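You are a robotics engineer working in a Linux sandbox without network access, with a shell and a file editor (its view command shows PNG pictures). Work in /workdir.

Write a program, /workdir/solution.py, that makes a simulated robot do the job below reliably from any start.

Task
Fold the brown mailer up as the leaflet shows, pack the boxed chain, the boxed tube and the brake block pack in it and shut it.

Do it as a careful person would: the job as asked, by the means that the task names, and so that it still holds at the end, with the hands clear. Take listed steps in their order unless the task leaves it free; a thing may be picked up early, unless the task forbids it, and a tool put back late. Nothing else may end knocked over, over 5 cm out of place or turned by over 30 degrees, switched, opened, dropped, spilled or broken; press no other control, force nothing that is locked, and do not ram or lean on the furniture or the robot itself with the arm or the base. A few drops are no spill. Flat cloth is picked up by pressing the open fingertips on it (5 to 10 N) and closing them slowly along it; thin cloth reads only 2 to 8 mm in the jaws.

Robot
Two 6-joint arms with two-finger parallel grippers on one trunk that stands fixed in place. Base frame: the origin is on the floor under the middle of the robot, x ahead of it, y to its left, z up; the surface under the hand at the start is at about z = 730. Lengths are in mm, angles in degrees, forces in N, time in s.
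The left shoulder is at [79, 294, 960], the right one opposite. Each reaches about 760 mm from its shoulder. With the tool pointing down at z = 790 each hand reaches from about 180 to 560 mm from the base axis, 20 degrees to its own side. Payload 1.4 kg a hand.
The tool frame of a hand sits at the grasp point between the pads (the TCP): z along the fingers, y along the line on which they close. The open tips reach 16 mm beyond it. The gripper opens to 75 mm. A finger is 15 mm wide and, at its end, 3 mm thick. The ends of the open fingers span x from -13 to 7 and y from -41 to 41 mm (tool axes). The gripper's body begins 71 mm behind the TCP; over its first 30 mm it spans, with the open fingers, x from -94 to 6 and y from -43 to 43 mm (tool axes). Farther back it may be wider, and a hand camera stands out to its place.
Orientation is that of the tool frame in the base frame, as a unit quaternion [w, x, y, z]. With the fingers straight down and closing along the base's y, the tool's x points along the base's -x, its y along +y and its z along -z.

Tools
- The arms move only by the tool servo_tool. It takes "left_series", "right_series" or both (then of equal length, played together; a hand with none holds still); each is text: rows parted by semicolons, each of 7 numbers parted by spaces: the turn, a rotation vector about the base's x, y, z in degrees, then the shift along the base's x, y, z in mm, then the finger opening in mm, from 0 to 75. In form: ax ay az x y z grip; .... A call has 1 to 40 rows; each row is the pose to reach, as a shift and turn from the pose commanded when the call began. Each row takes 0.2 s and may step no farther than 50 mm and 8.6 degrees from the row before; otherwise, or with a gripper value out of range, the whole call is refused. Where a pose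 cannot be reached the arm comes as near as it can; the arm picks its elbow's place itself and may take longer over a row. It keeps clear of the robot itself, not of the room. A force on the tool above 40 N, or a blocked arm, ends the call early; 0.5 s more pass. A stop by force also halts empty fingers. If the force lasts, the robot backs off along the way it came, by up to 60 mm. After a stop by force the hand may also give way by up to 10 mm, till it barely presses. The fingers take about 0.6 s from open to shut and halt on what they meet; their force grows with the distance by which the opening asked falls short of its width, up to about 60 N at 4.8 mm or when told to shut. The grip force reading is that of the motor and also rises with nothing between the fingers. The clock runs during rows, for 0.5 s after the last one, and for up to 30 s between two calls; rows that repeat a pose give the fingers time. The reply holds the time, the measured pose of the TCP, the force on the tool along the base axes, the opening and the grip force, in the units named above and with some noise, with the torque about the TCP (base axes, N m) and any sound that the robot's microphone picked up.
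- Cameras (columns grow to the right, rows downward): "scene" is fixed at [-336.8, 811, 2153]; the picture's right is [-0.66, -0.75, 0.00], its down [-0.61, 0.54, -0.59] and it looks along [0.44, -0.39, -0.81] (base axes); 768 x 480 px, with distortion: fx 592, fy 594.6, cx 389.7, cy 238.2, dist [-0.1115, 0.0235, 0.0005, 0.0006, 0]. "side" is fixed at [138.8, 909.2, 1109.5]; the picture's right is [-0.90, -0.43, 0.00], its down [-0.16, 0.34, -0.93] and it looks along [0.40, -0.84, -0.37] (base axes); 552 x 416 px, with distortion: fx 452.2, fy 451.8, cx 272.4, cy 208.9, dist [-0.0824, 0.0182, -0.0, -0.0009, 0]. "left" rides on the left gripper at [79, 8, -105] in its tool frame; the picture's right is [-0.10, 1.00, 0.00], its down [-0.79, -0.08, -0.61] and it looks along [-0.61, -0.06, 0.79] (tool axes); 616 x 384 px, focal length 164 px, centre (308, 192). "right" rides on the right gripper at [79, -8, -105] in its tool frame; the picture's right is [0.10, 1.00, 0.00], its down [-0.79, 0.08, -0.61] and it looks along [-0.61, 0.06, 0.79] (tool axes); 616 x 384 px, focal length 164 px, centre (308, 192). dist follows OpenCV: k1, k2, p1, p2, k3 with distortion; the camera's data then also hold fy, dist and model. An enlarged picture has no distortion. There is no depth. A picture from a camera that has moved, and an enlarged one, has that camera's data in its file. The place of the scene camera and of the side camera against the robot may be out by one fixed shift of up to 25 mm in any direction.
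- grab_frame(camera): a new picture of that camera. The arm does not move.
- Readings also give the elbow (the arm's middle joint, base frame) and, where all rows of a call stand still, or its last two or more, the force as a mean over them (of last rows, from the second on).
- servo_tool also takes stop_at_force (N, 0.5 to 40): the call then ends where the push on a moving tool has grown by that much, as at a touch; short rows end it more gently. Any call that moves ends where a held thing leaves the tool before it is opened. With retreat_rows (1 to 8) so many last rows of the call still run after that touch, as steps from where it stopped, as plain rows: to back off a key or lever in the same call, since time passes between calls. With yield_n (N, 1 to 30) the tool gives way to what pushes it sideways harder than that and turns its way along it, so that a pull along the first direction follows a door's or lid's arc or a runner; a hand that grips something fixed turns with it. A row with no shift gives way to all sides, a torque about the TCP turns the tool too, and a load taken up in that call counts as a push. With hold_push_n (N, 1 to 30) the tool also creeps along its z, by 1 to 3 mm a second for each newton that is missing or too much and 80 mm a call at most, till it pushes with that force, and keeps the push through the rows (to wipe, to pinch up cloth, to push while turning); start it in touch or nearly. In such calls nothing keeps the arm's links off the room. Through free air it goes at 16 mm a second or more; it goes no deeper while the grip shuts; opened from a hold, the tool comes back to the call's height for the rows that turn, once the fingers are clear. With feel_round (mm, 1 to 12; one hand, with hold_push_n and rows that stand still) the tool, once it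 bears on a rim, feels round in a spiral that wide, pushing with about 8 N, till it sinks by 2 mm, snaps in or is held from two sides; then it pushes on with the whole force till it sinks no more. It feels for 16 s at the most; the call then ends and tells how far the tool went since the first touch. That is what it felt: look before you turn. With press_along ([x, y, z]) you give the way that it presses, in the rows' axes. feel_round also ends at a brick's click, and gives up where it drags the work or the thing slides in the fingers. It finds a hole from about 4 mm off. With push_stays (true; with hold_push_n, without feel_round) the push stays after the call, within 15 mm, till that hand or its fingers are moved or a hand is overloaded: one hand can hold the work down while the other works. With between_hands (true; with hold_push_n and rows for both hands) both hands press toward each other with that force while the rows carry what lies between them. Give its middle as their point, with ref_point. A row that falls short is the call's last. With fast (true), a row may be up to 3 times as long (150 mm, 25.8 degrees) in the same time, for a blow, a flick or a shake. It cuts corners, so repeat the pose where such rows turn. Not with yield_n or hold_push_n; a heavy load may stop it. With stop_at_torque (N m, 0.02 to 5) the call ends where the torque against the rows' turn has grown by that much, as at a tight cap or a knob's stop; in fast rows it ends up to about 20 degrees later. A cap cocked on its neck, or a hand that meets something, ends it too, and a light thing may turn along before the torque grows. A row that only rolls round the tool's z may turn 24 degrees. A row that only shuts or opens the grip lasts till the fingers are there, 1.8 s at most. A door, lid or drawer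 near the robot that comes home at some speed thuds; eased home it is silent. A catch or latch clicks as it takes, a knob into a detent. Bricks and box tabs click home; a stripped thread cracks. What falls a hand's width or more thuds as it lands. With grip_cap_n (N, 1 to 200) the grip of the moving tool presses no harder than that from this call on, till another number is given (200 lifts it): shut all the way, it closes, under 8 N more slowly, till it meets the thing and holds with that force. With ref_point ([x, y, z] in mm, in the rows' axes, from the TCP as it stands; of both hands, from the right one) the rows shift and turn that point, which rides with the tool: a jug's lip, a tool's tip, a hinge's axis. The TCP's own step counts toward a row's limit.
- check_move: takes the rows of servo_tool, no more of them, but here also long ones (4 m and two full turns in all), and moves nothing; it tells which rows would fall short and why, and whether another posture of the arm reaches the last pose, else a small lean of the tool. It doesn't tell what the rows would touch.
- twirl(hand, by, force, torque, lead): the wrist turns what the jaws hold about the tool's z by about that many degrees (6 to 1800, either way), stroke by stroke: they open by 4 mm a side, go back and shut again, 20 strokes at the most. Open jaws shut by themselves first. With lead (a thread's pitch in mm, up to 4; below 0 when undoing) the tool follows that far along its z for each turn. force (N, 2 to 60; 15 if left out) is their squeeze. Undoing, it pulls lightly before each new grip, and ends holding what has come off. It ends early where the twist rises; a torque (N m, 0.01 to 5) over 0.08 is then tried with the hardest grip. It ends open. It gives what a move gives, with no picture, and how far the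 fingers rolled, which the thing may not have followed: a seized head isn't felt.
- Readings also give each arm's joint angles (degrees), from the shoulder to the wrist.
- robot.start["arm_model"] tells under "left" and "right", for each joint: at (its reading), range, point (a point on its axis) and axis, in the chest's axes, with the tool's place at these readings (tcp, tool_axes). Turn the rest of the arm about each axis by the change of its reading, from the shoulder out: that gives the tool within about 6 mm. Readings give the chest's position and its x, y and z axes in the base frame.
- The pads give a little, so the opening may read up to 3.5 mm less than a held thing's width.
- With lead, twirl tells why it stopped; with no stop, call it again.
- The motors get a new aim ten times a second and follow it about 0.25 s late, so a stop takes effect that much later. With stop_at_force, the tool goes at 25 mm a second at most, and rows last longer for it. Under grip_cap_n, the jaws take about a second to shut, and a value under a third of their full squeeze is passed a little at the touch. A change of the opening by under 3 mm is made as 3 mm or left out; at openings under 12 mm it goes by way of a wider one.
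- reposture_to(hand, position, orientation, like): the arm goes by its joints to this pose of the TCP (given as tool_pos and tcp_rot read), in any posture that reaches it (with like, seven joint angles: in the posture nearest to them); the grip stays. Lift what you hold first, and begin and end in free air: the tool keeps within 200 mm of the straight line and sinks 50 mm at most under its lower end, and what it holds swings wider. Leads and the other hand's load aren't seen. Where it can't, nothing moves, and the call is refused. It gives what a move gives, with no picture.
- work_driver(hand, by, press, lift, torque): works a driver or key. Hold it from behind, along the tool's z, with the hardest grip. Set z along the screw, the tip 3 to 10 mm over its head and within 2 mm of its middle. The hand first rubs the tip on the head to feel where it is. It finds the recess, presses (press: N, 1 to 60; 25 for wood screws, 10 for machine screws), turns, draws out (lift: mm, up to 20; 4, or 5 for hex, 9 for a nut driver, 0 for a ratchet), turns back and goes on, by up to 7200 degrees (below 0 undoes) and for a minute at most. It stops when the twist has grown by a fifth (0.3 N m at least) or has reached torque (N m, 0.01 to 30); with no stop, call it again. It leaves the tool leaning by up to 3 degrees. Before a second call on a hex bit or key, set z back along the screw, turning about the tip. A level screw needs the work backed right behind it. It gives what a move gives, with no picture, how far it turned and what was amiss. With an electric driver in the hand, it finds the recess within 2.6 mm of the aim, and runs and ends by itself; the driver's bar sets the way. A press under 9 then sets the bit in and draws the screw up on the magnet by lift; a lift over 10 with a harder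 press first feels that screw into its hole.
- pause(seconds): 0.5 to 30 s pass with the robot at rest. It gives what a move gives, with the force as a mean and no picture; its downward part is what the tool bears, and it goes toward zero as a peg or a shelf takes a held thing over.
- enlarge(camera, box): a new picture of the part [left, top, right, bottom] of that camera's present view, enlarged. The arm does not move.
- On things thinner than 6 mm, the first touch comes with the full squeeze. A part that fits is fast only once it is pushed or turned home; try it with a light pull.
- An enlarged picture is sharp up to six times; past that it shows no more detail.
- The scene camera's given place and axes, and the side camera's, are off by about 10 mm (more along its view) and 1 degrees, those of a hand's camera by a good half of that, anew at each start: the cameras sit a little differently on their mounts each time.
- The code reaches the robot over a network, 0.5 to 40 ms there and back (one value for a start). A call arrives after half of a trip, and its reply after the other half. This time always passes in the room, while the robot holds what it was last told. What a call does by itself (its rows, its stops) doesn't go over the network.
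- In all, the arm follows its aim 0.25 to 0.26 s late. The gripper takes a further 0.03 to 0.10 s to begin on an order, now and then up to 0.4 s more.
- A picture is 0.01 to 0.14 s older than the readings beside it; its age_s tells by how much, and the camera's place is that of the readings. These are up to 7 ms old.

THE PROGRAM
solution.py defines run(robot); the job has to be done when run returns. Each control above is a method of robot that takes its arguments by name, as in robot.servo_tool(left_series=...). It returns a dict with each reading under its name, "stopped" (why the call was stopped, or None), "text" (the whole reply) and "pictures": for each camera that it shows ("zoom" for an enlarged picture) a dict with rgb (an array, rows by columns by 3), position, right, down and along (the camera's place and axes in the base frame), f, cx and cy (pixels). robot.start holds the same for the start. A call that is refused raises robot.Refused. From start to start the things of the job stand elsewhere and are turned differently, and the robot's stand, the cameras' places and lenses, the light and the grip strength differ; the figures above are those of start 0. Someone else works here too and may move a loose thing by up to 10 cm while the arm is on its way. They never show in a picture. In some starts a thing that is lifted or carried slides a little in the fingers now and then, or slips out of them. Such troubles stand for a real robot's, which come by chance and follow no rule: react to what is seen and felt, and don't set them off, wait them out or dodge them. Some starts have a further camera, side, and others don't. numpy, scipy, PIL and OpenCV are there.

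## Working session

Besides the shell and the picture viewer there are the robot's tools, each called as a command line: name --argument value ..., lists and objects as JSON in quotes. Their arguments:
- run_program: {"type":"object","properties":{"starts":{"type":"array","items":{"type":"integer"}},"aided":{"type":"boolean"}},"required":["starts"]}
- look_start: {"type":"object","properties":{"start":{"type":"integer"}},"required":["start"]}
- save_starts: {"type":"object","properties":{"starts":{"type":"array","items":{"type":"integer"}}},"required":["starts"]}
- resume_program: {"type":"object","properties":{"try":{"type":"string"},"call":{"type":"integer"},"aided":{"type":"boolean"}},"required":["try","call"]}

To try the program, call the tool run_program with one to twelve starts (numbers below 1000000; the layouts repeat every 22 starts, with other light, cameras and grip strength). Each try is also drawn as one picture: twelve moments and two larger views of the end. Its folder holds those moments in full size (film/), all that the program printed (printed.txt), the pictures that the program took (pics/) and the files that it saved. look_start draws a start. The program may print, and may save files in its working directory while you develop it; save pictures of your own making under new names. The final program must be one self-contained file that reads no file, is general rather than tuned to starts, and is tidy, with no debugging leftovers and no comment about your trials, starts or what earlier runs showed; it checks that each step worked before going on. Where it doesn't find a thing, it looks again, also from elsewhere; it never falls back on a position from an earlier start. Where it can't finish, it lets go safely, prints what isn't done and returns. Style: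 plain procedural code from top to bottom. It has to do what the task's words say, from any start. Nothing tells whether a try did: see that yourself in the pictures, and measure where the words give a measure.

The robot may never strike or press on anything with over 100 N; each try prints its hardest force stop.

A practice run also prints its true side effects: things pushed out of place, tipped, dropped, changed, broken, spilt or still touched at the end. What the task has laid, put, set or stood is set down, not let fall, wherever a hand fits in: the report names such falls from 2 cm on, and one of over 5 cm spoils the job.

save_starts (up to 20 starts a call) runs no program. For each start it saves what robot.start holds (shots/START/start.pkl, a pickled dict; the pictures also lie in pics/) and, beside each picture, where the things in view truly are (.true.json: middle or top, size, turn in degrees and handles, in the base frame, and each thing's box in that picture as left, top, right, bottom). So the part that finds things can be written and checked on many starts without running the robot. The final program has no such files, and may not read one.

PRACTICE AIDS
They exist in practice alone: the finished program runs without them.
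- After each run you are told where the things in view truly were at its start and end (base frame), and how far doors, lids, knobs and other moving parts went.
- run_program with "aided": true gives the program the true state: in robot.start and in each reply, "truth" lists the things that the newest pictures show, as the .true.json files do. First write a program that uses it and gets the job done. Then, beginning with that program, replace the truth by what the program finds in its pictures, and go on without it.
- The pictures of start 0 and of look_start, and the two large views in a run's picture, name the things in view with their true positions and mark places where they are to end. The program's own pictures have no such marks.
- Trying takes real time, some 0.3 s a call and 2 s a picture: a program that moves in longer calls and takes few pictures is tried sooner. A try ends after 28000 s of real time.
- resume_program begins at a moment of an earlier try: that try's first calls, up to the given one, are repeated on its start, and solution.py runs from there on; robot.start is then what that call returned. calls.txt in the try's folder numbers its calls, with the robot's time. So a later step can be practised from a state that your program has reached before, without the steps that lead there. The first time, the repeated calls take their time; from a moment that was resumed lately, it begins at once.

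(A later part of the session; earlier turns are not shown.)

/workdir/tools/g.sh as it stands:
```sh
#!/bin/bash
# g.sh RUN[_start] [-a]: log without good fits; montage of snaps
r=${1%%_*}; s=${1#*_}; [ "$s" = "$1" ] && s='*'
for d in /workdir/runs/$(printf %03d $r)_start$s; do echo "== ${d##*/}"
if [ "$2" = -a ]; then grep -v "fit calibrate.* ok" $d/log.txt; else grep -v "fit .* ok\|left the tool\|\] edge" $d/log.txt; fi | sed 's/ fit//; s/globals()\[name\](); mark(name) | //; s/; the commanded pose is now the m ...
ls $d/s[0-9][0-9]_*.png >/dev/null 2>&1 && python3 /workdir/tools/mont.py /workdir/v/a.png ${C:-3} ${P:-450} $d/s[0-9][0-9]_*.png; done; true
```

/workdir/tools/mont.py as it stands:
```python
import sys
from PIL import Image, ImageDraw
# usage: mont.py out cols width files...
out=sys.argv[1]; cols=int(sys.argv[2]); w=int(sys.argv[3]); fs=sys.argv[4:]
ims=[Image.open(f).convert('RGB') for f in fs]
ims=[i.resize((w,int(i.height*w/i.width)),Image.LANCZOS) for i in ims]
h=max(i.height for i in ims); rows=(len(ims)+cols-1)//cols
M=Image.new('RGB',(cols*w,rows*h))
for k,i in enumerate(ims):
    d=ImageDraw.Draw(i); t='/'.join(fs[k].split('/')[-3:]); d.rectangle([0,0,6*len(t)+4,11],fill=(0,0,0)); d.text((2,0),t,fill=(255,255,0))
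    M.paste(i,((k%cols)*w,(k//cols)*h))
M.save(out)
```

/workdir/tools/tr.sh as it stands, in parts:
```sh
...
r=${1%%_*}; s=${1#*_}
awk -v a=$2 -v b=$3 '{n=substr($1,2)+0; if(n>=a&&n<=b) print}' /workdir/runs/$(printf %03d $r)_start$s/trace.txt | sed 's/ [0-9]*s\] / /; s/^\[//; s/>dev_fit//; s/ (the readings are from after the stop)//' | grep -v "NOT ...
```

run_program --starts '[1,22,26,27,29,30,34,36]' --aided true

```text
start 1: the program ran to its end; ended at 678 s after 326 calls; force stops 1, the hardest at 40 N; side effects: spares mailer is still touched; spares mailer left front ear is still touched; spares mailer left back ear is still touched; spares mailer right inner is still touched; spares mailer left side is still touched; picture: runs/089_start1/film.png
truly, at the start (base frame, mm): brown mailer middle [434.0, 298.0, 731.0], turned -98.0 degrees; boxed chain middle [654.0, -149.0, 749.0], turned 57.0 degrees; brown mailer inside top [438.0, 298.0, 733.0], turned -98.0 degrees; boxed tube middle [586.0, -103.0, 755.0], turned 54.0 degrees; brake block pack middle [718.0, -191.0, 748.0], turned 56.0 degrees; brown mailer right front ear middle [330.0, 191.0, 731.0], turned to -0.0 degrees (shut 90.0, open 0.0); brown mailer right wall top middle [412.0, 137.0, 731.0], turned to 0.0 degrees (shut 90.0, open 0.0); brown mailer right inner wall middle [407.0, 104.0, 731.0], turned to 0.0 degrees (shut 90.0, open 0.0); brown mailer right outer wall middle [417.0, 171.0, 731.0], turned to -0.0 degrees (shut 90.0, open 0.0); brown mailer front wall middle [346.0, 311.0, 731.0], turned to -0.0 degrees (shut 90.0, open 0.0); brown mailer right back ear middle [505.0, 166.0, 731.0], turned to 0.0 degrees (shut 90.0, open 0.0); brown mailer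 back wall middle [523.0, 286.0, 731.0], turned to -0.0 degrees (shut 90.0, open 0.0); brown mailer left front ear middle [364.0, 430.0, 731.0], turned to -0.0 degrees (shut 90.0, open 0.0); brown mailer right lid wing middle [596.0, 165.0, 731.0], turned to 0.0 degrees (shut 90.0, open 0.0); brown mailer left outer wall middle [452.0, 426.0, 731.0], turned to -0.0 degrees (shut 90.0, open 0.0); brown mailer lid middle [610.0, 274.0, 731.0], turned to -0.0 degrees (shut 90.0, open 0.0)
truly, at the end (base frame, mm): brown mailer middle [398.0, 148.0, 732.0], turned -58.0 degrees; boxed chain middle [654.0, -149.0, 749.0], turned 57.0 degrees; brown mailer inside top [402.0, 151.0, 733.0], turned -58.0 degrees; boxed tube middle [586.0, -103.0, 755.0], turned 54.0 degrees; brake block pack middle [718.0, -191.0, 748.0], turned 56.0 degrees; brown mailer right inner wall middle [444.0, 76.0, 768.0], turned to 112.5 degrees (shut 90.0, open 0.0); brown mailer right outer wall middle [451.0, 65.0, 762.0], turned to 89.5 degrees (shut 90.0, open 0.0); brown mailer right wall top middle [449.0, 67.0, 795.0], turned to 51.9 degrees (shut 90.0, open 0.0); brown mailer right front ear middle [417.0, 48.0, 764.0], turned to 89.4 degrees (shut 90.0, open 0.0); brown mailer left outer wall middle [331.0, 256.0, 743.0], turned to 22.5 degrees (shut 90.0, open 0.0); brown mailer left back ear middle [377.0, 247.0, 761.0], turned to 90.2 degrees (shut 90.0, open 0.0); brown mailer left front ear middle [317.0, 209.0, 764.0], turned to 89.7 degrees (shut 90.0, open 0.0); brown mailer right back ear middle [477.0, 86.0, 761.0], turned to 90.0 degrees (shut 90.0, open 0.0); brown mailer left wall top middle [315.0, 282.0, 756.0], turned to 0.8 degrees (shut 90.0, open 0.0); brown mailer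 left inner wall middle [299.0, 308.0, 770.0], turned to 0.9 degrees (shut 90.0, open 0.0); brown mailer front wall middle [345.0, 115.0, 761.0], turned to 81.8 degrees (shut 90.0, open 0.0)
truly, parts that move: brown mailer right front ear turns from 90 (shut) to 0 (open) degrees: -0 at the start, -0.2 to 151.6 on the way, 89.4 at the end; brown mailer right wall top turns from 90 (shut) to 0 (open) degrees: 0 at the start, 0 to 59.9 on the way, 51.9 at the end; brown mailer right inner wall turns from 90 (shut) to 0 (open) degrees: 0 at the start, 0 to 122.9 on the way, 112.5 at the end; brown mailer right outer wall turns from 90 (shut) to 0 (open) degrees: -0 at the start, -0 to 90.5 on the way, 89.5 at the end; brown mailer front wall turns from 90 (shut) to 0 (open) degrees: -0 at the start, -0 to 128.9 on the way, 81.8 at the end; brown mailer right back ear turns from 90 (shut) to 0 (open) degrees: 0 at the start, 0 to 158.3 on the way, 90 at the end; brown mailer back wall turns from 90 (shut) to 0 (open) degrees: -0 at the start, -1.3 to 88.5 on the way, 88.5 at the end; brown mailer left front ear turns from 90 (shut) to 0 (open) degrees: -0 at the start, -0.6 to 144.8 on the way, 89.7 at the end

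start 22: the program ran to its end; ended at 1267 s after 556 calls; force stops 1, the hardest at 40 N; side effects: none; picture: runs/089_start22/film.png
truly, at the start (base frame, mm): brown mailer middle [407.0, 270.0, 731.0], turned -61.0 degrees; boxed chain middle [454.0, -181.0, 749.0], turned -156.0 degrees; brown mailer inside top [410.0, 272.0, 733.0], turned -61.0 degrees; boxed tube middle [486.0, -256.0, 755.0], turned -159.0 degrees; brake block pack middle [425.0, -111.0, 748.0], turned -157.0 degrees; bicycle spares board middle [455.0, -183.0, 734.0], turned -157.0 degrees; brown mailer front wall middle [329.0, 226.0, 731.0], turned to 0.0 degrees (shut 90.0, open 0.0); brown mailer right front ear middle [389.0, 121.0, 731.0], turned to -0.0 degrees (shut 90.0, open 0.0); brown mailer left front ear middle [271.0, 333.0, 731.0], turned to -0.0 degrees (shut 90.0, open 0.0); brown mailer right inner wall middle [502.0, 98.0, 731.0], turned to 0.0 degrees (shut 90.0, open 0.0); brown mailer right wall top middle [486.0, 127.0, 731.0], turned to 0.0 degrees (shut 90.0, open 0.0); brown mailer right outer wall middle [470.0, 157.0, 731.0], turned to -0.0 degrees (shut 90.0, open 0.0); brown mailer left outer wall middle [344.0, 382.0, 731.0], turned to -0.0 degrees (shut 90.0, open 0.0); brown mailer left wall top middle [328.0, 412.0, 731.0], turned to 0.0 degrees (shut 90.0, open 0.0); brown mailer back wall middle [485.0, 313.0, 731.0], turned to -0.0 degrees (shut 90.0, open 0.0); brown mailer left inner wall middle [311.0, 441.0, 731.0], turned to 0.0 degrees (shut 90.0, open 0.0)
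truly, at the end (base frame, mm): brown mailer middle [439.0, 157.0, 731.0], turned -123.0 degrees; boxed chain middle [441.0, 161.0, 743.0], turned 148.0 degrees; brown mailer inside top [443.0, 155.0, 733.0], turned -123.0 degrees; boxed tube middle [409.0, 111.0, 749.0], turned 148.0 degrees; brake block pack middle [476.0, 208.0, 742.0], turned 149.0 degrees; brown mailer left front ear middle [463.0, 255.0, 761.0], turned to 89.5 degrees (shut 90.0, open 0.0); brown mailer left wall top middle [491.0, 237.0, 793.0], turned to 81.2 degrees (shut 90.0, open 0.0); brown mailer front wall middle [389.0, 189.0, 762.0], turned to 89.4 degrees (shut 90.0, open 0.0); brown mailer tuck flap middle [393.0, 187.0, 762.0], turned to 91.0 degrees (shut 90.0, open 0.0); brown mailer left lid wing middle [486.0, 229.0, 768.0], turned to 92.5 degrees (shut 90.0, open 0.0); brown mailer left outer wall middle [492.0, 240.0, 762.0], turned to 89.6 degrees (shut 90.0, open 0.0); brown mailer left inner wall middle [489.0, 234.0, 764.0], turned to 98.1 degrees (shut 90.0, open 0.0); brown mailer lid middle [440.0, 157.0, 791.0], turned to 90.4 degrees (shut 90.0, open 0.0); brown mailer left back ear middle [518.0, 220.0, 760.0], turned to 89.5 degrees (shut 90.0, open 0.0); bicycle spares board middle [455.0, -183.0, 734.0], turned -157.0 degrees; brown mailer right front ear middle [360.0, 95.0, 761.0], turned to 89.5 degrees (shut 90.0, open 0.0)
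truly, parts that move: brown mailer front wall turns from 90 (shut) to 0 (open) degrees: 0 at the start, 0 to 131.2 on the way, 89.4 at the end; brown mailer right front ear turns from 90 (shut) to 0 (open) degrees: -0 at the start, -0.3 to 149.5 on the way, 89.5 at the end; brown mailer left front ear turns from 90 (shut) to 0 (open) degrees: -0 at the start, -0.4 to 150.4 on the way, 89.5 at the end; brown mailer right inner wall turns from 90 (shut) to 0 (open) degrees: 0 at the start, 0 to 103.8 on the way, 97.5 at the end; brown mailer right wall top turns from 90 (shut) to 0 (open) degrees: 0 at the start, 0 to 99.5 on the way, 81.7 at the end; brown mailer right outer wall turns from 90 (shut) to 0 (open) degrees: -0 at the start, -0 to 90.4 on the way, 89.6 at the end; brown mailer left outer wall turns from 90 (shut) to 0 (open) degrees: -0 at the start, -0 to 90.4 on the way, 89.6 at the end; brown mailer left wall top turns from 90 (shut) to 0 (open) degrees: 0 at the start, 0 to 99.4 on the way, 81.2 at the end

start 26: the program ran to its end; ended at 1135 s after 502 calls; force stops 1, the hardest at 46 N; side effects: none; picture: runs/089_start26/film.png
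truly, at the start (base frame, mm): brown mailer middle [406.0, 233.0, 731.0], turned -27.0 degrees; boxed chain middle [523.0, -154.0, 749.0], turned -42.0 degrees; brown mailer inside top [408.0, 237.0, 733.0], turned -27.0 degrees; boxed tube middle [579.0, -95.0, 755.0], turned -45.0 degrees; brake block pack middle [470.0, -210.0, 748.0], turned -43.0 degrees; brown mailer left front ear middle [258.0, 210.0, 731.0], turned to -0.0 degrees (shut 90.0, open 0.0); brown mailer front wall middle [365.0, 154.0, 731.0], turned to 0.0 degrees (shut 90.0, open 0.0); brown mailer left outer wall middle [291.0, 292.0, 731.0], turned to -0.0 degrees (shut 90.0, open 0.0); brown mailer left wall top middle [261.0, 308.0, 731.0], turned to -0.0 degrees (shut 90.0, open 0.0); brown mailer left inner wall middle [232.0, 323.0, 731.0], turned to -0.0 degrees (shut 90.0, open 0.0); brown mailer left back ear middle [339.0, 367.0, 731.0], turned to 0.0 degrees (shut 90.0, open 0.0); brown mailer back wall middle [447.0, 313.0, 731.0], turned to -0.0 degrees (shut 90.0, open 0.0); bicycle spares board middle [524.0, -153.0, 734.0], turned -43.0 degrees; brown mailer right front ear middle [473.0, 99.0, 731.0], turned to -0.0 degrees (shut 90.0, open 0.0); brown mailer right outer wall middle [521.0, 174.0, 731.0], turned to -0.0 degrees (shut 90.0, open 0.0); brown mailer right back ear middle [554.0, 256.0, 731.0], turned to 0.0 degrees (shut 90.0, open 0.0)
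truly, at the end (base frame, mm): brown mailer middle [450.0, 150.0, 731.0], turned -118.0 degrees; boxed chain middle [453.0, 153.0, 743.0], turned -29.0 degrees; brown mailer inside top [454.0, 148.0, 733.0], turned -118.0 degrees; boxed tube middle [431.0, 100.0, 749.0], turned -30.0 degrees; brake block pack middle [479.0, 201.0, 742.0], turned -27.0 degrees; brown mailer left front ear middle [466.0, 249.0, 761.0], turned to 89.5 degrees (shut 90.0, open 0.0); brown mailer left wall top middle [495.0, 234.0, 793.0], turned to 85.3 degrees (shut 90.0, open 0.0); brown mailer tuck flap middle [401.0, 176.0, 766.0], turned to 90.7 degrees (shut 90.0, open 0.0); brown mailer front wall middle [398.0, 178.0, 762.0], turned to 89.6 degrees (shut 90.0, open 0.0); brown mailer left lid wing middle [490.0, 226.0, 770.0], turned to 93.4 degrees (shut 90.0, open 0.0); brown mailer left outer wall middle [496.0, 237.0, 762.0], turned to 89.6 degrees (shut 90.0, open 0.0); brown mailer left inner wall middle [493.0, 231.0, 763.0], turned to 94.0 degrees (shut 90.0, open 0.0); brown mailer lid middle [451.0, 150.0, 793.0], turned to 88.9 degrees (shut 90.0, open 0.0); brown mailer left back ear middle [523.0, 219.0, 760.0], turned to 89.5 degrees (shut 90.0, open 0.0); bicycle spares board middle [524.0, -153.0, 734.0], turned -43.0 degrees; brown mailer right front ear middle [376.0, 81.0, 761.0], turned to 89.5 degrees (shut 90.0, open 0.0)
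truly, parts that move: brown mailer left front ear turns from 90 (shut) to 0 (open) degrees: -0 at the start, -0 to 150.6 on the way, 89.5 at the end; brown mailer front wall turns from 90 (shut) to 0 (open) degrees: 0 at the start, 0 to 130.7 on the way, 89.6 at the end; brown mailer left outer wall turns from 90 (shut) to 0 (open) degrees: -0 at the start, -0 to 90.4 on the way, 89.6 at the end; brown mailer left wall top turns from 90 (shut) to 0 (open) degrees: -0 at the start, -0 to 99.4 on the way, 85.3 at the end; brown mailer left inner wall turns from 90 (shut) to 0 (open) degrees: -0 at the start, -0 to 110.9 on the way, 94 at the end; brown mailer left back ear turns from 90 (shut) to 0 (open) degrees: 0 at the start, 0 to 155.3 on the way, 89.5 at the end; brown mailer back wall turns from 90 (shut) to 0 (open) degrees: -0 at the start, -0.1 to 91.3 on the way, 89.4 at the end; brown mailer right front ear turns from 90 (shut) to 0 (open) degrees: -0 at the start, -0 to 150.3 on the way, 89.5 at the end

start 27: the program ran to its end; ended at 1104 s after 502 calls; force stops 0; side effects: none; picture: runs/089_start27/film.png
truly, at the start (base frame, mm): brown mailer middle [418.0, 254.0, 731.0], turned -63.0 degrees; boxed chain middle [603.0, -150.0, 749.0], turned -103.0 degrees; brown mailer inside top [422.0, 256.0, 733.0], turned -63.0 degrees; boxed tube middle [683.0, -171.0, 755.0], turned -106.0 degrees; brake block pack middle [529.0, -132.0, 748.0], turned -104.0 degrees; brown mailer front wall middle [338.0, 214.0, 731.0], turned to 0.0 degrees (shut 90.0, open 0.0); brown mailer left front ear middle [285.0, 323.0, 731.0], turned to -0.0 degrees (shut 90.0, open 0.0); brown mailer right front ear middle [394.0, 107.0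, 731.0], turned to -0.0 degrees (shut 90.0, open 0.0); brown mailer left outer wall middle [360.0, 370.0, 731.0], turned to -0.0 degrees (shut 90.0, open 0.0); brown mailer right outer wall middle [476.0, 139.0, 731.0], turned to -0.0 degrees (shut 90.0, open 0.0); brown mailer left wall top middle [345.0, 400.0, 731.0], turned to 0.0 degrees (shut 90.0, open 0.0); brown mailer back wall middle [498.0, 295.0, 731.0], turned to -0.0 degrees (shut 90.0, open 0.0); brown mailer right wall top middle [491.0, 109.0, 731.0], turned to 0.0 degrees (shut 90.0, open 0.0); brown mailer left inner wall middle [330.0, 430.0, 731.0], turned to 0.0 degrees (shut 90.0, open 0.0); brown mailer left back ear middle [443.0, 402.0, 731.0], turned to 0.0 degrees (shut 90.0, open 0.0); brown mailer right back ear middle [551.0, 186.0, 731.0], turned to 0.0 degrees (shut 90.0, open 0.0)
truly, at the end (base frame, mm): brown mailer middle [447.0, 122.0, 731.0], turned -120.0 degrees; boxed chain middle [443.0, 123.0, 743.0], turned 149.0 degrees; brown mailer inside top [451.0, 120.0, 733.0], turned -120.0 degrees; boxed tube middle [473.0, 171.0, 749.0], turned 149.0 degrees; brake block pack middle [418.0, 73.0, 742.0], turned 150.0 degrees; brown mailer tuck flap middle [494.0, 95.0, 931.0], turned to 32.6 degrees (shut 90.0, open 0.0); brown mailer lid middle [503.0, 90.0, 850.0], turned to -2.5 degrees (shut 90.0, open 0.0); brown mailer right lid wing middle [440.0, 25.0, 852.0], turned to 89.2 degrees (shut 90.0, open 0.0); brown mailer left lid wing middle [526.0, 176.0, 852.0], turned to 92.2 degrees (shut 90.0, open 0.0); brown mailer front wall middle [396.0, 151.0, 762.0], turned to 89.8 degrees (shut 90.0, open 0.0); brown mailer right wall top middle [400.0, 39.0, 793.0], turned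 to 81.8 degrees (shut 90.0, open 0.0); brown mailer left wall top middle [495.0, 204.0, 793.0], turned to 81.1 degrees (shut 90.0, open 0.0); brown mailer right front ear middle [372.0, 56.0, 761.0], turned to 89.5 degrees (shut 90.0, open 0.0); brown mailer right inner wall middle [402.0, 42.0, 763.0], turned to 97.4 degrees (shut 90.0, open 0.0); brown mailer left front ear middle [467.0, 220.0, 761.0], turned to 89.5 degrees (shut 90.0, open 0.0); brown mailer left inner wall middle [493.0, 201.0, 764.0], turned to 98.1 degrees (shut 90.0, open 0.0)
truly, parts that move: brown mailer front wall turns from 90 (shut) to 0 (open) degrees: 0 at the start, 0 to 128.2 on the way, 89.8 at the end; brown mailer left front ear turns from 90 (shut) to 0 (open) degrees: -0 at the start, -0.5 to 148.9 on the way, 89.5 at the end; brown mailer right front ear turns from 90 (shut) to 0 (open) degrees: -0 at the start, -0 to 148.3 on the way, 89.5 at the end; brown mailer left outer wall turns from 90 (shut) to 0 (open) degrees: -0 at the start, -0 to 90.4 on the way, 89.6 at the end; brown mailer right outer wall turns from 90 (shut) to 0 (open) degrees: -0 at the start, -0 to 90.4 on the way, 89.6 at the end; brown mailer left wall top turns from 90 (shut) to 0 (open) degrees: 0 at the start, 0 to 99.5 on the way, 81.1 at the end; brown mailer back wall turns from 90 (shut) to 0 (open) degrees: -0 at the start, -1 to 91.3 on the way, 88.9 at the end; brown mailer right wall top turns from 90 (shut) to 0 (open) degrees: 0 at the start, 0 to 98.7 on the way, 81.8 at the end

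start 29: the program ran to its end; ended at 1029 s after 471 calls; force stops 0; side effects: none; picture: runs/089_start29/film.png
truly, at the start (base frame, mm): brown mailer middle [472.0, 129.0, 731.0], turned 177.0 degrees; boxed chain middle [433.0, -281.0, 749.0], turned 98.0 degrees; brown mailer inside top [472.0, 125.0, 733.0], turned 177.0 degrees; boxed tube middle [352.0, -290.0, 755.0], turned 95.0 degrees; brake block pack middle [508.0, -272.0, 748.0], turned 97.0 degrees; brown mailer right inner wall middle [276.0, 140.0, 731.0], turned to 0.0 degrees (shut 90.0, open 0.0); brown mailer right wall top middle [309.0, 138.0, 731.0], turned to 0.0 degrees (shut 90.0, open 0.0); brown mailer right outer wall middle [343.0, 136.0, 731.0], turned to -0.0 degrees (shut 90.0, open 0.0); brown mailer right back ear middle [346.0, 48.0, 731.0], turned to 0.0 degrees (shut 90.0, open 0.0); brown mailer right front ear middle [356.0, 224.0, 731.0], turned to -0.0 degrees (shut 90.0, open 0.0); brown mailer right lid wing middle [352.0, -43.0, 731.0], turned to 0.0 degrees (shut 90.0, open 0.0); brown mailer back wall middle [467.0, 39.0, 731.0], turned to -0.0 degrees (shut 90.0, open 0.0); brown mailer lid middle [462.0, -48.0, 731.0], turned to -0.0 degrees (shut 90.0, open 0.0); brown mailer front wall middle [477.0, 218.0, 731.0], turned to 0.0 degrees (shut 90.0, open 0.0); brown mailer tuck flap middle [457.0, -132.0, 731.0], turned to -0.0 degrees (shut 90.0, open 0.0); bicycle spares board middle [431.0, -281.0, 734.0], turned 97.0 degrees
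truly, at the end (base frame, mm): brown mailer middle [465.0, 124.0, 731.0], turned -113.0 degrees; boxed chain middle [459.0, 128.0, 743.0], turned -22.0 degrees; brown mailer inside top [468.0, 122.0, 733.0], turned -113.0 degrees; boxed tube middle [432.0, 77.0, 749.0], turned -24.0 degrees; brake block pack middle [489.0, 180.0, 742.0], turned -24.0 degrees; bicycle spares board middle [431.0, -281.0, 734.0], turned 97.0 degrees; brown mailer tuck flap middle [428.0, 140.0, 888.0], turned to 42.1 degrees (shut 90.0, open 0.0); brown mailer left front ear middle [472.0, 224.0, 761.0], turned to 89.5 degrees (shut 90.0, open 0.0); brown mailer left lid wing middle [503.0, 202.0, 825.0], turned to 90.3 degrees (shut 90.0, open 0.0); brown mailer left wall top middle [502.0, 211.0, 793.0], turned to 80.8 degrees (shut 90.0, open 0.0); brown mailer left outer wall middle [504.0, 214.0, 762.0], turned to 89.6 degrees (shut 90.0, open 0.0); brown mailer left inner wall middle [501.0, 208.0, 764.0], turned to 98.5 degrees (shut 90.0, open 0.0); brown mailer front wall middle [410.0, 148.0, 762.0], turned to 89.5 degrees (shut 90.0, open 0.0); brown mailer left back ear middle [532.0, 199.0, 760.0], turned to 89.5 degrees (shut 90.0, open 0.0); brown mailer lid middle [485.0, 115.0, 838.0], turned to 36.7 degrees (shut 90.0, open 0.0); brown mailer right lid wing middle [434.0, 42.0, 825.0], turned to 88.9 degrees (shut 90.0, open 0.0)
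truly, parts that move: brown mailer right inner wall turns from 90 (shut) to 0 (open) degrees: 0 at the start, 0 to 107 on the way, 98.3 at the end; brown mailer right wall top turns from 90 (shut) to 0 (open) degrees: 0 at the start, 0 to 98.7 on the way, 81 at the end; brown mailer right outer wall turns from 90 (shut) to 0 (open) degrees: -0 at the start, -0 to 90.4 on the way, 89.6 at the end; brown mailer right back ear turns from 90 (shut) to 0 (open) degrees: 0 at the start, 0 to 153.1 on the way, 89.5 at the end; brown mailer right front ear turns from 90 (shut) to 0 (open) degrees: -0 at the start, -0.2 to 150.5 on the way, 89.5 at the end; brown mailer right lid wing turns from 90 (shut) to 0 (open) degrees: 0 at the start, 0 to 155.7 on the way, 88.9 at the end; brown mailer back wall turns from 90 (shut) to 0 (open) degrees: -0 at the start, -0.2 to 91.2 on the way, 91.2 at the end; brown mailer lid turns from 90 (shut) to 0 (open) degrees: -0 at the start, -3.2 to 65.1 on the way, 36.7 at the end

start 30: the program ran to its end; ended at 631 s after 307 calls; force stops 0; side effects: spares mailer left front ear is still touched; spares mailer left back ear is still touched; spares mailer right inner is still touched; spares mailer lid is still touched; picture: runs/089_start30/film.png
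truly, at the start (base frame, mm): brown mailer middle [297.0, 132.0, 731.0], turned -70.0 degrees; boxed chain middle [501.0, -251.0, 749.0], turned 74.0 degrees; brown mailer inside top [301.0, 134.0, 733.0], turned -70.0 degrees; boxed tube middle [422.0, -227.0, 755.0], turned 71.0 degrees; brake block pack middle [573.0, -273.0, 748.0], turned 73.0 degrees; brown mailer right outer wall middle [342.0, 11.0, 731.0], turned to -0.0 degrees (shut 90.0, open 0.0); brown mailer back wall middle [381.0, 164.0, 731.0], turned to -0.0 degrees (shut 90.0, open 0.0); brown mailer right back ear middle [422.0, 50.0, 731.0], turned to 0.0 degrees (shut 90.0, open 0.0); brown mailer front wall middle [213.0, 101.0, 731.0], turned to 0.0 degrees (shut 90.0, open 0.0); brown mailer right wall top middle [354.0, -20.0, 731.0], turned to 0.0 degrees (shut 90.0, open 0.0); brown mailer right front ear middle [257.0, -12.0, 731.0], turned to -0.0 degrees (shut 90.0, open 0.0); brown mailer right inner wall middle [365.0, -51.0, 731.0], turned to 0.0 degrees (shut 90.0, open 0.0); brown mailer lid middle [463.0, 194.0, 731.0], turned to -0.0 degrees (shut 90.0, open 0.0); brown mailer right lid wing middle [502.0, 92.0, 731.0], turned to 0.0 degrees (shut 90.0, open 0.0); brown mailer left outer wall middle [252.0, 253.0, 731.0], turned to -0.0 degrees (shut 90.0, open 0.0); brown mailer left back ear middle [337.0, 277.0, 731.0], turned to 0.0 degrees (shut 90.0, open 0.0)
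truly, at the end (base frame, mm): brown mailer middle [422.0, 150.0, 731.0], turned -63.0 degrees; boxed chain middle [501.0, -251.0, 749.0], turned 74.0 degrees; brown mailer inside top [425.0, 152.0, 733.0], turned -63.0 degrees; boxed tube middle [422.0, -227.0, 755.0], turned 71.0 degrees; brake block pack middle [573.0, -273.0, 748.0], turned 73.0 degrees; brown mailer right outer wall middle [466.0, 62.0, 762.0], turned to 89.3 degrees (shut 90.0, open 0.0); brown mailer right inner wall middle [461.0, 74.0, 767.0], turned to 110.3 degrees (shut 90.0, open 0.0); brown mailer right front ear middle [435.0, 50.0, 761.0], turned to 89.8 degrees (shut 90.0, open 0.0); brown mailer left outer wall middle [365.0, 262.0, 747.0], turned to 30.6 degrees (shut 90.0, open 0.0); brown mailer left back ear middle [408.0, 249.0, 760.0], turned to 91.5 degrees (shut 90.0, open 0.0); brown mailer left front ear middle [349.0, 219.0, 761.0], turned to 91.8 degrees (shut 90.0, open 0.0); brown mailer right wall top middle [465.0, 65.0, 795.0], turned to 55.6 degrees (shut 90.0, open 0.0); brown mailer right back ear middle [493.0, 80.0, 760.0], turned to 89.5 degrees (shut 90.0, open 0.0); brown mailer left wall top middle [352.0, 288.0, 764.0], turned to 1.0 degrees (shut 90.0, open 0.0); brown mailer left inner wall middle [340.0, 313.0, 782.0], turned to 1.1 degrees (shut 90.0, open 0.0); brown mailer front wall middle [368.0, 123.0, 762.0], turned to 88.3 degrees (shut 90.0, open 0.0)
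truly, parts that move: brown mailer right outer wall turns from 90 (shut) to 0 (open) degrees: -0 at the start, -0.1 to 90.5 on the way, 89.3 at the end; brown mailer back wall turns from 90 (shut) to 0 (open) degrees: -0 at the start, -0.1 to 91.4 on the way, 91.4 at the end; brown mailer right back ear turns from 90 (shut) to 0 (open) degrees: 0 at the start, 0 to 153.1 on the way, 89.5 at the end; brown mailer front wall turns from 90 (shut) to 0 (open) degrees: 0 at the start, 0 to 130.5 on the way, 88.3 at the end; brown mailer right wall top turns from 90 (shut) to 0 (open) degrees: 0 at the start, 0 to 68.3 on the way, 55.6 at the end; brown mailer right front ear turns from 90 (shut) to 0 (open) degrees: -0 at the start, -0.1 to 150.3 on the way, 89.8 at the end; brown mailer right inner wall turns from 90 (shut) to 0 (open) degrees: 0 at the start, 0 to 122.6 on the way, 110.3 at the end; brown mailer lid turns from 90 (shut) to 0 (open) degrees: -0 at the start, -1.6 to 0.6 on the way, -1.6 at the end

start 34: the program ran to its end; ended at 693 s after 328 calls; force stops 0; side effects: spares mailer is still touched; spares mailer left front ear is still touched; spares mailer left back ear is still touched; spares mailer right inner is still touched; spares mailer left side is still touched; picture: runs/089_start34/film.png
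truly, at the start (base frame, mm): brown mailer middle [353.0, 157.0, 731.0], turned -103.0 degrees; boxed chain middle [497.0, -308.0, 749.0], turned -67.0 degrees; brown mailer inside top [357.0, 156.0, 733.0], turned -103.0 degrees; boxed tube middle [574.0, -278.0, 755.0], turned -70.0 degrees; brake block pack middle [427.0, -336.0, 748.0], turned -68.0 degrees; brown mailer right front ear middle [240.0, 59.0, 731.0], turned to -0.0 degrees (shut 90.0, open 0.0); brown mailer right wall top middle [317.0, -1.0, 731.0], turned to 0.0 degrees (shut 90.0, open 0.0); brown mailer right outer wall middle [325.0, 32.0, 731.0], turned to -0.0 degrees (shut 90.0, open 0.0); brown mailer right inner wall middle [310.0, -34.0, 731.0], turned to 0.0 degrees (shut 90.0, open 0.0); brown mailer right back ear middle [412.0, 20.0, 731.0], turned to 0.0 degrees (shut 90.0, open 0.0); brown mailer front wall middle [266.0, 177.0, 731.0], turned to 0.0 degrees (shut 90.0, open 0.0); brown mailer back wall middle [441.0, 137.0, 731.0], turned to -0.0 degrees (shut 90.0, open 0.0); brown mailer right lid wing middle [503.0, 11.0, 731.0], turned to 0.0 degrees (shut 90.0, open 0.0); bicycle spares board middle [499.0, -307.0, 734.0], turned -68.0 degrees; brown mailer left front ear middle [295.0, 295.0, 731.0], turned to -0.0 degrees (shut 90.0, open 0.0); brown mailer lid middle [526.0, 118.0, 731.0], turned to -0.0 degrees (shut 90.0, open 0.0)
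truly, at the end (base frame, mm): brown mailer middle [410.0, 168.0, 731.0], turned -58.0 degrees; boxed chain middle [497.0, -308.0, 749.0], turned -67.0 degrees; brown mailer inside top [414.0, 170.0, 733.0], turned -58.0 degrees; boxed tube middle [574.0, -278.0, 755.0], turned -70.0 degrees; brake block pack middle [427.0, -336.0, 748.0], turned -68.0 degrees; brown mailer right outer wall middle [462.0, 84.0, 762.0], turned to 89.8 degrees (shut 90.0, open 0.0); brown mailer right inner wall middle [455.0, 94.0, 767.0], turned to 115.4 degrees (shut 90.0, open 0.0); brown mailer right front ear middle [428.0, 67.0, 764.0], turned to 89.5 degrees (shut 90.0, open 0.0); brown mailer left outer wall middle [345.0, 274.0, 747.0], turned to 30.3 degrees (shut 90.0, open 0.0); brown mailer right wall top middle [460.0, 86.0, 795.0], turned to 51.5 degrees (shut 90.0, open 0.0); brown mailer left back ear middle [389.0, 266.0, 761.0], turned to 90.9 degrees (shut 90.0, open 0.0); brown mailer left front ear middle [329.0, 229.0, 764.0], turned to 90.7 degrees (shut 90.0, open 0.0); brown mailer right back ear middle [488.0, 104.0, 761.0], turned to 90.0 degrees (shut 90.0, open 0.0); brown mailer left wall top middle [330.0, 299.0, 764.0], turned to 0.9 degrees (shut 90.0, open 0.0); brown mailer left inner wall middle [315.0, 323.0, 782.0], turned to 1.0 degrees (shut 90.0, open 0.0); brown mailer front wall middle [356.0, 134.0, 761.0], turned to 81.6 degrees (shut 90.0, open 0.0)
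truly, parts that move: brown mailer right front ear turns from 90 (shut) to 0 (open) degrees: -0 at the start, -0.4 to 149.8 on the way, 89.5 at the end; brown mailer right wall top turns from 90 (shut) to 0 (open) degrees: 0 at the start, 0 to 59.5 on the way, 51.5 at the end; brown mailer right outer wall turns from 90 (shut) to 0 (open) degrees: -0 at the start, -0 to 90.5 on the way, 89.8 at the end; brown mailer right inner wall turns from 90 (shut) to 0 (open) degrees: 0 at the start, 0 to 123.3 on the way, 115.4 at the end; brown mailer right back ear turns from 90 (shut) to 0 (open) degrees: 0 at the start, 0 to 155 on the way, 90 at the end; brown mailer front wall turns from 90 (shut) to 0 (open) degrees: 0 at the start, 0 to 127.6 on the way, 81.6 at the end; brown mailer back wall turns from 90 (shut) to 0 (open) degrees: -0 at the start, -0.1 to 88.6 on the way, 88.6 at the end; brown mailer right lid wing turns from 90 (shut) to 0 (open) degrees: 0 at the start, 0 to 1.3 on the way, 1.2 at the end

start 36: the program ran to its end; ended at 632 s after 295 calls; force stops 1, the hardest at 43 N; side effects: spares mailer right side is still touched; spares mailer right inner is still touched; spares mailer left side is still touched; spares mailer left inner is still touched; picture: runs/089_start36/film.png
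truly, at the start (base frame, mm): brown mailer middle [473.0, 173.0, 731.0], turned -167.0 degrees; boxed chain middle [411.0, -276.0, 749.0], turned 20.0 degrees; brown mailer inside top [474.0, 169.0, 733.0], turned -167.0 degrees; boxed tube middle [384.0, -198.0, 755.0], turned 17.0 degrees; brake block pack middle [435.0, -348.0, 748.0], turned 19.0 degrees; brown mailer right wall top middle [314.0, 136.0, 731.0], turned to 0.0 degrees (shut 90.0, open 0.0); brown mailer right inner wall middle [282.0, 129.0, 731.0], turned to 0.0 degrees (shut 90.0, open 0.0); brown mailer right outer wall middle [347.0, 144.0, 731.0], turned to -0.0 degrees (shut 90.0, open 0.0); brown mailer right back ear middle [375.0, 60.0, 731.0], turned to 0.0 degrees (shut 90.0, open 0.0); brown mailer right front ear middle [335.0, 231.0, 731.0], turned to -0.0 degrees (shut 90.0, open 0.0); brown mailer right lid wing middle [407.0, -26.0, 731.0], turned to 0.0 degrees (shut 90.0, open 0.0); bicycle spares board middle [410.0, -274.0, 734.0], turned 19.0 degrees; brown mailer back wall middle [493.0, 86.0, 731.0], turned to -0.0 degrees (shut 90.0, open 0.0); brown mailer front wall middle [453.0, 260.0, 731.0], turned to 0.0 degrees (shut 90.0, open 0.0); brown mailer lid middle [513.0, 0.0, 731.0], turned to -0.0 degrees (shut 90.0, open 0.0); brown mailer tuck flap middle [532.0, -82.0, 731.0], turned to -0.0 degrees (shut 90.0, open 0.0)
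truly, at the end (base frame, mm): brown mailer middle [417.0, 146.0, 731.0], turned -65.0 degrees; boxed chain middle [411.0, -276.0, 749.0], turned 20.0 degrees; brown mailer inside top [421.0, 147.0, 733.0], turned -65.0 degrees; boxed tube middle [384.0, -198.0, 755.0], turned 17.0 degrees; brake block pack middle [435.0, -348.0, 748.0], turned 19.0 degrees; brown mailer left front ear middle [348.0, 218.0, 760.0], turned to 90.0 degrees (shut 90.0, open 0.0); brown mailer right outer wall middle [458.0, 56.0, 762.0], turned to 90.0 degrees (shut 90.0, open 0.0); brown mailer right inner wall middle [455.0, 62.0, 763.0], turned to 99.1 degrees (shut 90.0, open 0.0); brown mailer right front ear middle [427.0, 46.0, 760.0], turned to 89.6 degrees (shut 90.0, open 0.0); brown mailer left inner wall middle [380.0, 226.0, 765.0], turned to 102.8 degrees (shut 90.0, open 0.0); brown mailer left outer wall middle [376.0, 235.0, 762.0], turned to 90.4 degrees (shut 90.0, open 0.0); brown mailer left wall top middle [377.0, 231.0, 794.0], turned to 70.5 degrees (shut 90.0, open 0.0); brown mailer right wall top middle [457.0, 60.0, 793.0], turned to 81.3 degrees (shut 90.0, open 0.0); brown mailer right back ear middle [487.0, 73.0, 761.0], turned to 89.6 degrees (shut 90.0, open 0.0); brown mailer left back ear middle [408.0, 246.0, 761.0], turned to 90.3 degrees (shut 90.0, open 0.0); brown mailer front wall middle [364.0, 121.0, 762.0], turned to 90.7 degrees (shut 90.0, open 0.0)
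truly, parts that move: brown mailer right wall top turns from 90 (shut) to 0 (open) degrees: 0 at the start, 0 to 99.3 on the way, 81.3 at the end; brown mailer right inner wall turns from 90 (shut) to 0 (open) degrees: 0 at the start, 0 to 105.4 on the way, 99.1 at the end; brown mailer right outer wall turns from 90 (shut) to 0 (open) degrees: -0 at the start, -0 to 90.4 on the way, 90 at the end; brown mailer right back ear turns from 90 (shut) to 0 (open) degrees: 0 at the start, 0 to 155.9 on the way, 89.6 at the end; brown mailer right front ear turns from 90 (shut) to 0 (open) degrees: -0 at the start, -0.9 to 156.7 on the way, 89.6 at the end; brown mailer right lid wing turns from 90 (shut) to 0 (open) degrees: 0 at the start, 0 to 1.3 on the way, 1.2 at the end; brown mailer back wall turns from 90 (shut) to 0 (open) degrees: -0 at the start, -0.1 to 89.5 on the way, 88.5 at the end; brown mailer front wall turns from 90 (shut) to 0 (open) degrees: 0 at the start, 0 to 130.7 on the way, 90.7 at the end
```

```bash
cd /workdir; cp -r src old/src_089; W=150 tools/g.sh 89 | grep -v "MARK\|NOTE stopped" | sed 's/ (the readings are from after the stop)//'
```

```text
== 089_start1
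[66 112s] STOPPED press>keep stopped in row 4 (left hand): the force on the tool passed its limit at 40 N
[66 112s] PRINT front wall: stopped in row 4 (left hand): the force on the tool passed its limit at 40 N
[326 678s] FAIL roll_side(RIGHT, 28) | need(S["clicks"] > clicks, f"the {side} tabs do not click in") | raise RuntimeError(what) | RuntimeError: the r
[326 678s] real time 985
== 089_start22
[68 116s] STOPPED press>keep stopped in row 3 (left hand): the force on the tool passed its limit at 40 N
[68 116s] PRINT front wall: stopped in row 3 (left hand): the force on the tool passed its limit at 40 N
[282 596s] NOTE heard click, click
[297 624s] NOTE heard click, click
[311 644s] spot chain at450,-183,739 err-4,-2,0,0
[311 644s] spot tube at483,-258,739 err-3,-2,0,0
[311 644s] spot pack at419,-115,739 err-6,-4,0,1
[313 647s] spot chain at452,-179,739 err-2,2,0,1
[327 669s] spot chain in-4,9 err-2,2,0,1 true-4,5
[329 673s] spot tube at485,-258,739 err-1,-2,0,2
[343 695s] spot chain in-4,9 err-3,2,0,1 true-4,5
[343 695s] spot tube in55,8 err0,3,0,0 true54,1
[345 699s] spot pack at424,-110,739 err-1,1,0,0
[359 720s] spot chain in-3,9 err-2,3,0,0 true-4,5
[359 720s] spot tube in55,7 err0,4,0,1 true54,1
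[359 720s] spot pack in-61,13 err-2,4,0,-2 true-60,8
[556 1267s] END M439,157,-123 FW=89 LBE=90 LFE=90 LIW=98 LLW=92 LOW=90 LWT=81 LID=90 RFE=90 TF=91
[556 1267s] real time 1856
== 089_start26
[257 549s] NOTE heard click, click
[278 584s] STOPPED roll_side>keep stopped in row 6 (left hand): the force on the tool passed its limit at 46 N
[278 584s] NOTE heard click, click
[292 606s] spot chain at505,-172,739 err-18,-18,0,-1
[292 606s] spot tube FAILED
[292 606s] spot pack at451,-226,739 err-19,-16,0,-2
[294 608s] spot tube FAILED
[296 611s] spot tube at567,-114,739 err-12,-19,0,-2
[298 613s] spot chain at506,-169,739 err-17,-15,0,-1
[312 634s] spot chain in-2,3 err0,-11,0,-2 true-3,3
[314 638s] spot tube at578,-114,739 err-1,-19,0,-2
[328 659s] spot chain in-3,8 err5,-9,0,-2 true-3,3
[328 659s] spot tube in54,1 err-2,-12,0,-3 true54,1
[330 663s] spot pack at453,-223,739 err-17,-13,0,-1
[344 685s] spot chain in-2,8 err9,-10,0,-2 true-3,3
[344 685s] spot tube in54,1 err3,-13,0,-3 true53,1
[344 685s] spot pack in-57,4 err8,-11,0,-2 true-58,2
[502 1135s] END M450,150,-118 FW=90 LBE=90 LFE=90 LIW=94 LLW=93 LOW=90 LWT=85 LID=89 RFE=90 TF=91
[502 1135s] real time 1644
== 089_start27
[270 568s] NOTE heard click, click
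[286 597s] NOTE heard click, click
[299 617s] spot chain at609,-152,739 err6,-2,0,3
[299 617s] spot tube at687,-173,739 err4,-2,0,-2
[299 617s] spot pack at538,-135,739 err9,-3,0,0
[301 621s] spot chain at614,-150,739 err11,0,0,-0
[308 632s] arrive r FAILED 18/95:-0.27 27/92:-0.17 err119,-113,-10
[310 635s] look r FAILED 18/106:-0.33 16/83:-0.26 err119,-113,-10
[312 638s] look r FAILED 16/104:-0.39 14/62:-0.24 err119,-113,-10
[314 640s] look r FAILED 20/97:-0.32 19/87:-0.24 err119,-113,-10
[345 691s] spot chain in1,4 err11,0,0,0 true0,2
[347 696s] spot tube at692,-171,739 err9,0,0,0
[347 696s] PRINT boxed tube: the right hand does not reach [ 692. -171.  837.]
[352 704s] spot chain in1,8 err15,3,0,0 true0,2
[352 704s] spot tube FAILED
[354 708s] spot tube at693,-171,739 err10,0,0,-0
[356 710s] spot tube at693,-175,739 err10,-4,0,-0
[370 733s] spot chain in2,4 err10,1,0,1 true1,3
[370 733s] spot tube in-55,7 err11,3,0,0 true-54,4
[372 737s] spot pack at541,-135,739 err12,-3,0,1
[386 757s] spot chain in2,4 err9,2,0,-0 true1,3
[386 757s] spot tube in-55,7 err10,3,0,0 true-54,4
[386 757s] spot pack in56,9 err11,3,0,3 true56,6
[502 1104s] FAIL need(work_fold("lid", 20, lambda attempt: bend_lid(), 3, FROM_FRONT), "the lid does not bend") | raise RuntimeError(what) | RuntimeEr
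[502 1104s] real time 1572
== 089_start29
[270 574s] NOTE heard click, click
[291 609s] NOTE heard click, click
[304 628s] spot chain at431,-277,739 err-2,4,0,1
[304 628s] spot tube at350,-287,739 err-2,3,0,1
[304 628s] spot pack at506,-268,739 err-2,4,0,2
[306 632s] spot chain at430,-277,739 err-3,4,0,0
[320 654s] spot chain in-1,12 err0,12,0,2 true-1,4
[322 658s] spot tube at350,-288,739 err-2,2,0,1
[336 678s] spot chain in1,14 err1,12,0,-1 true0,4
[336 678s] spot tube in57,11 err5,14,0,1 true56,-3
[338 683s] spot pack at508,-268,739 err0,4,0,0
[352 706s] spot chain in0,13 err1,13,0,0 true0,3
[352 706s] spot tube FAILED
[354 708s] spot tube in55,7 err1,13,0,2 true56,-3
[354 708s] spot pack in-57,11 err-7,9,0,-1 true-57,9
[471 1029s] END M465,124,-113 FW=90 LBE=90 LFE=90 LIW=98 LLW=90 LOW=90 LWT=81 LID=37 RLW=89 TF=42
[471 1029s] real time 1561
== 089_start30
[307 631s] FAIL roll_side(RIGHT, 28) | need(S["clicks"] > clicks, f"the {side} tabs do not click in") | raise RuntimeError(what) | RuntimeError: the r
[307 631s] real time 920
== 089_start34
[328 693s] FAIL roll_side(RIGHT, 28) | need(S["clicks"] > clicks, f"the {side} tabs do not click in") | raise RuntimeError(what) | RuntimeError: the r
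[328 693s] real time 964
== 089_start36
[120 237s] PRINT right front ear: the left hand does not reach [289. 190. 779.]
[279 602s] NOTE heard click, click
[294 631s] STOPPED roll_side>keep stopped in row 21 (left hand): the force on the tool passed its limit at 43 N
[295 632s] FAIL roll_side(LEFT, 22) | play(side, rows[36:] + rows[-1:]) | need(not why or let_go and not arm["holding"], why) | raise RuntimeError(wha
[295 632s] real time 900
```

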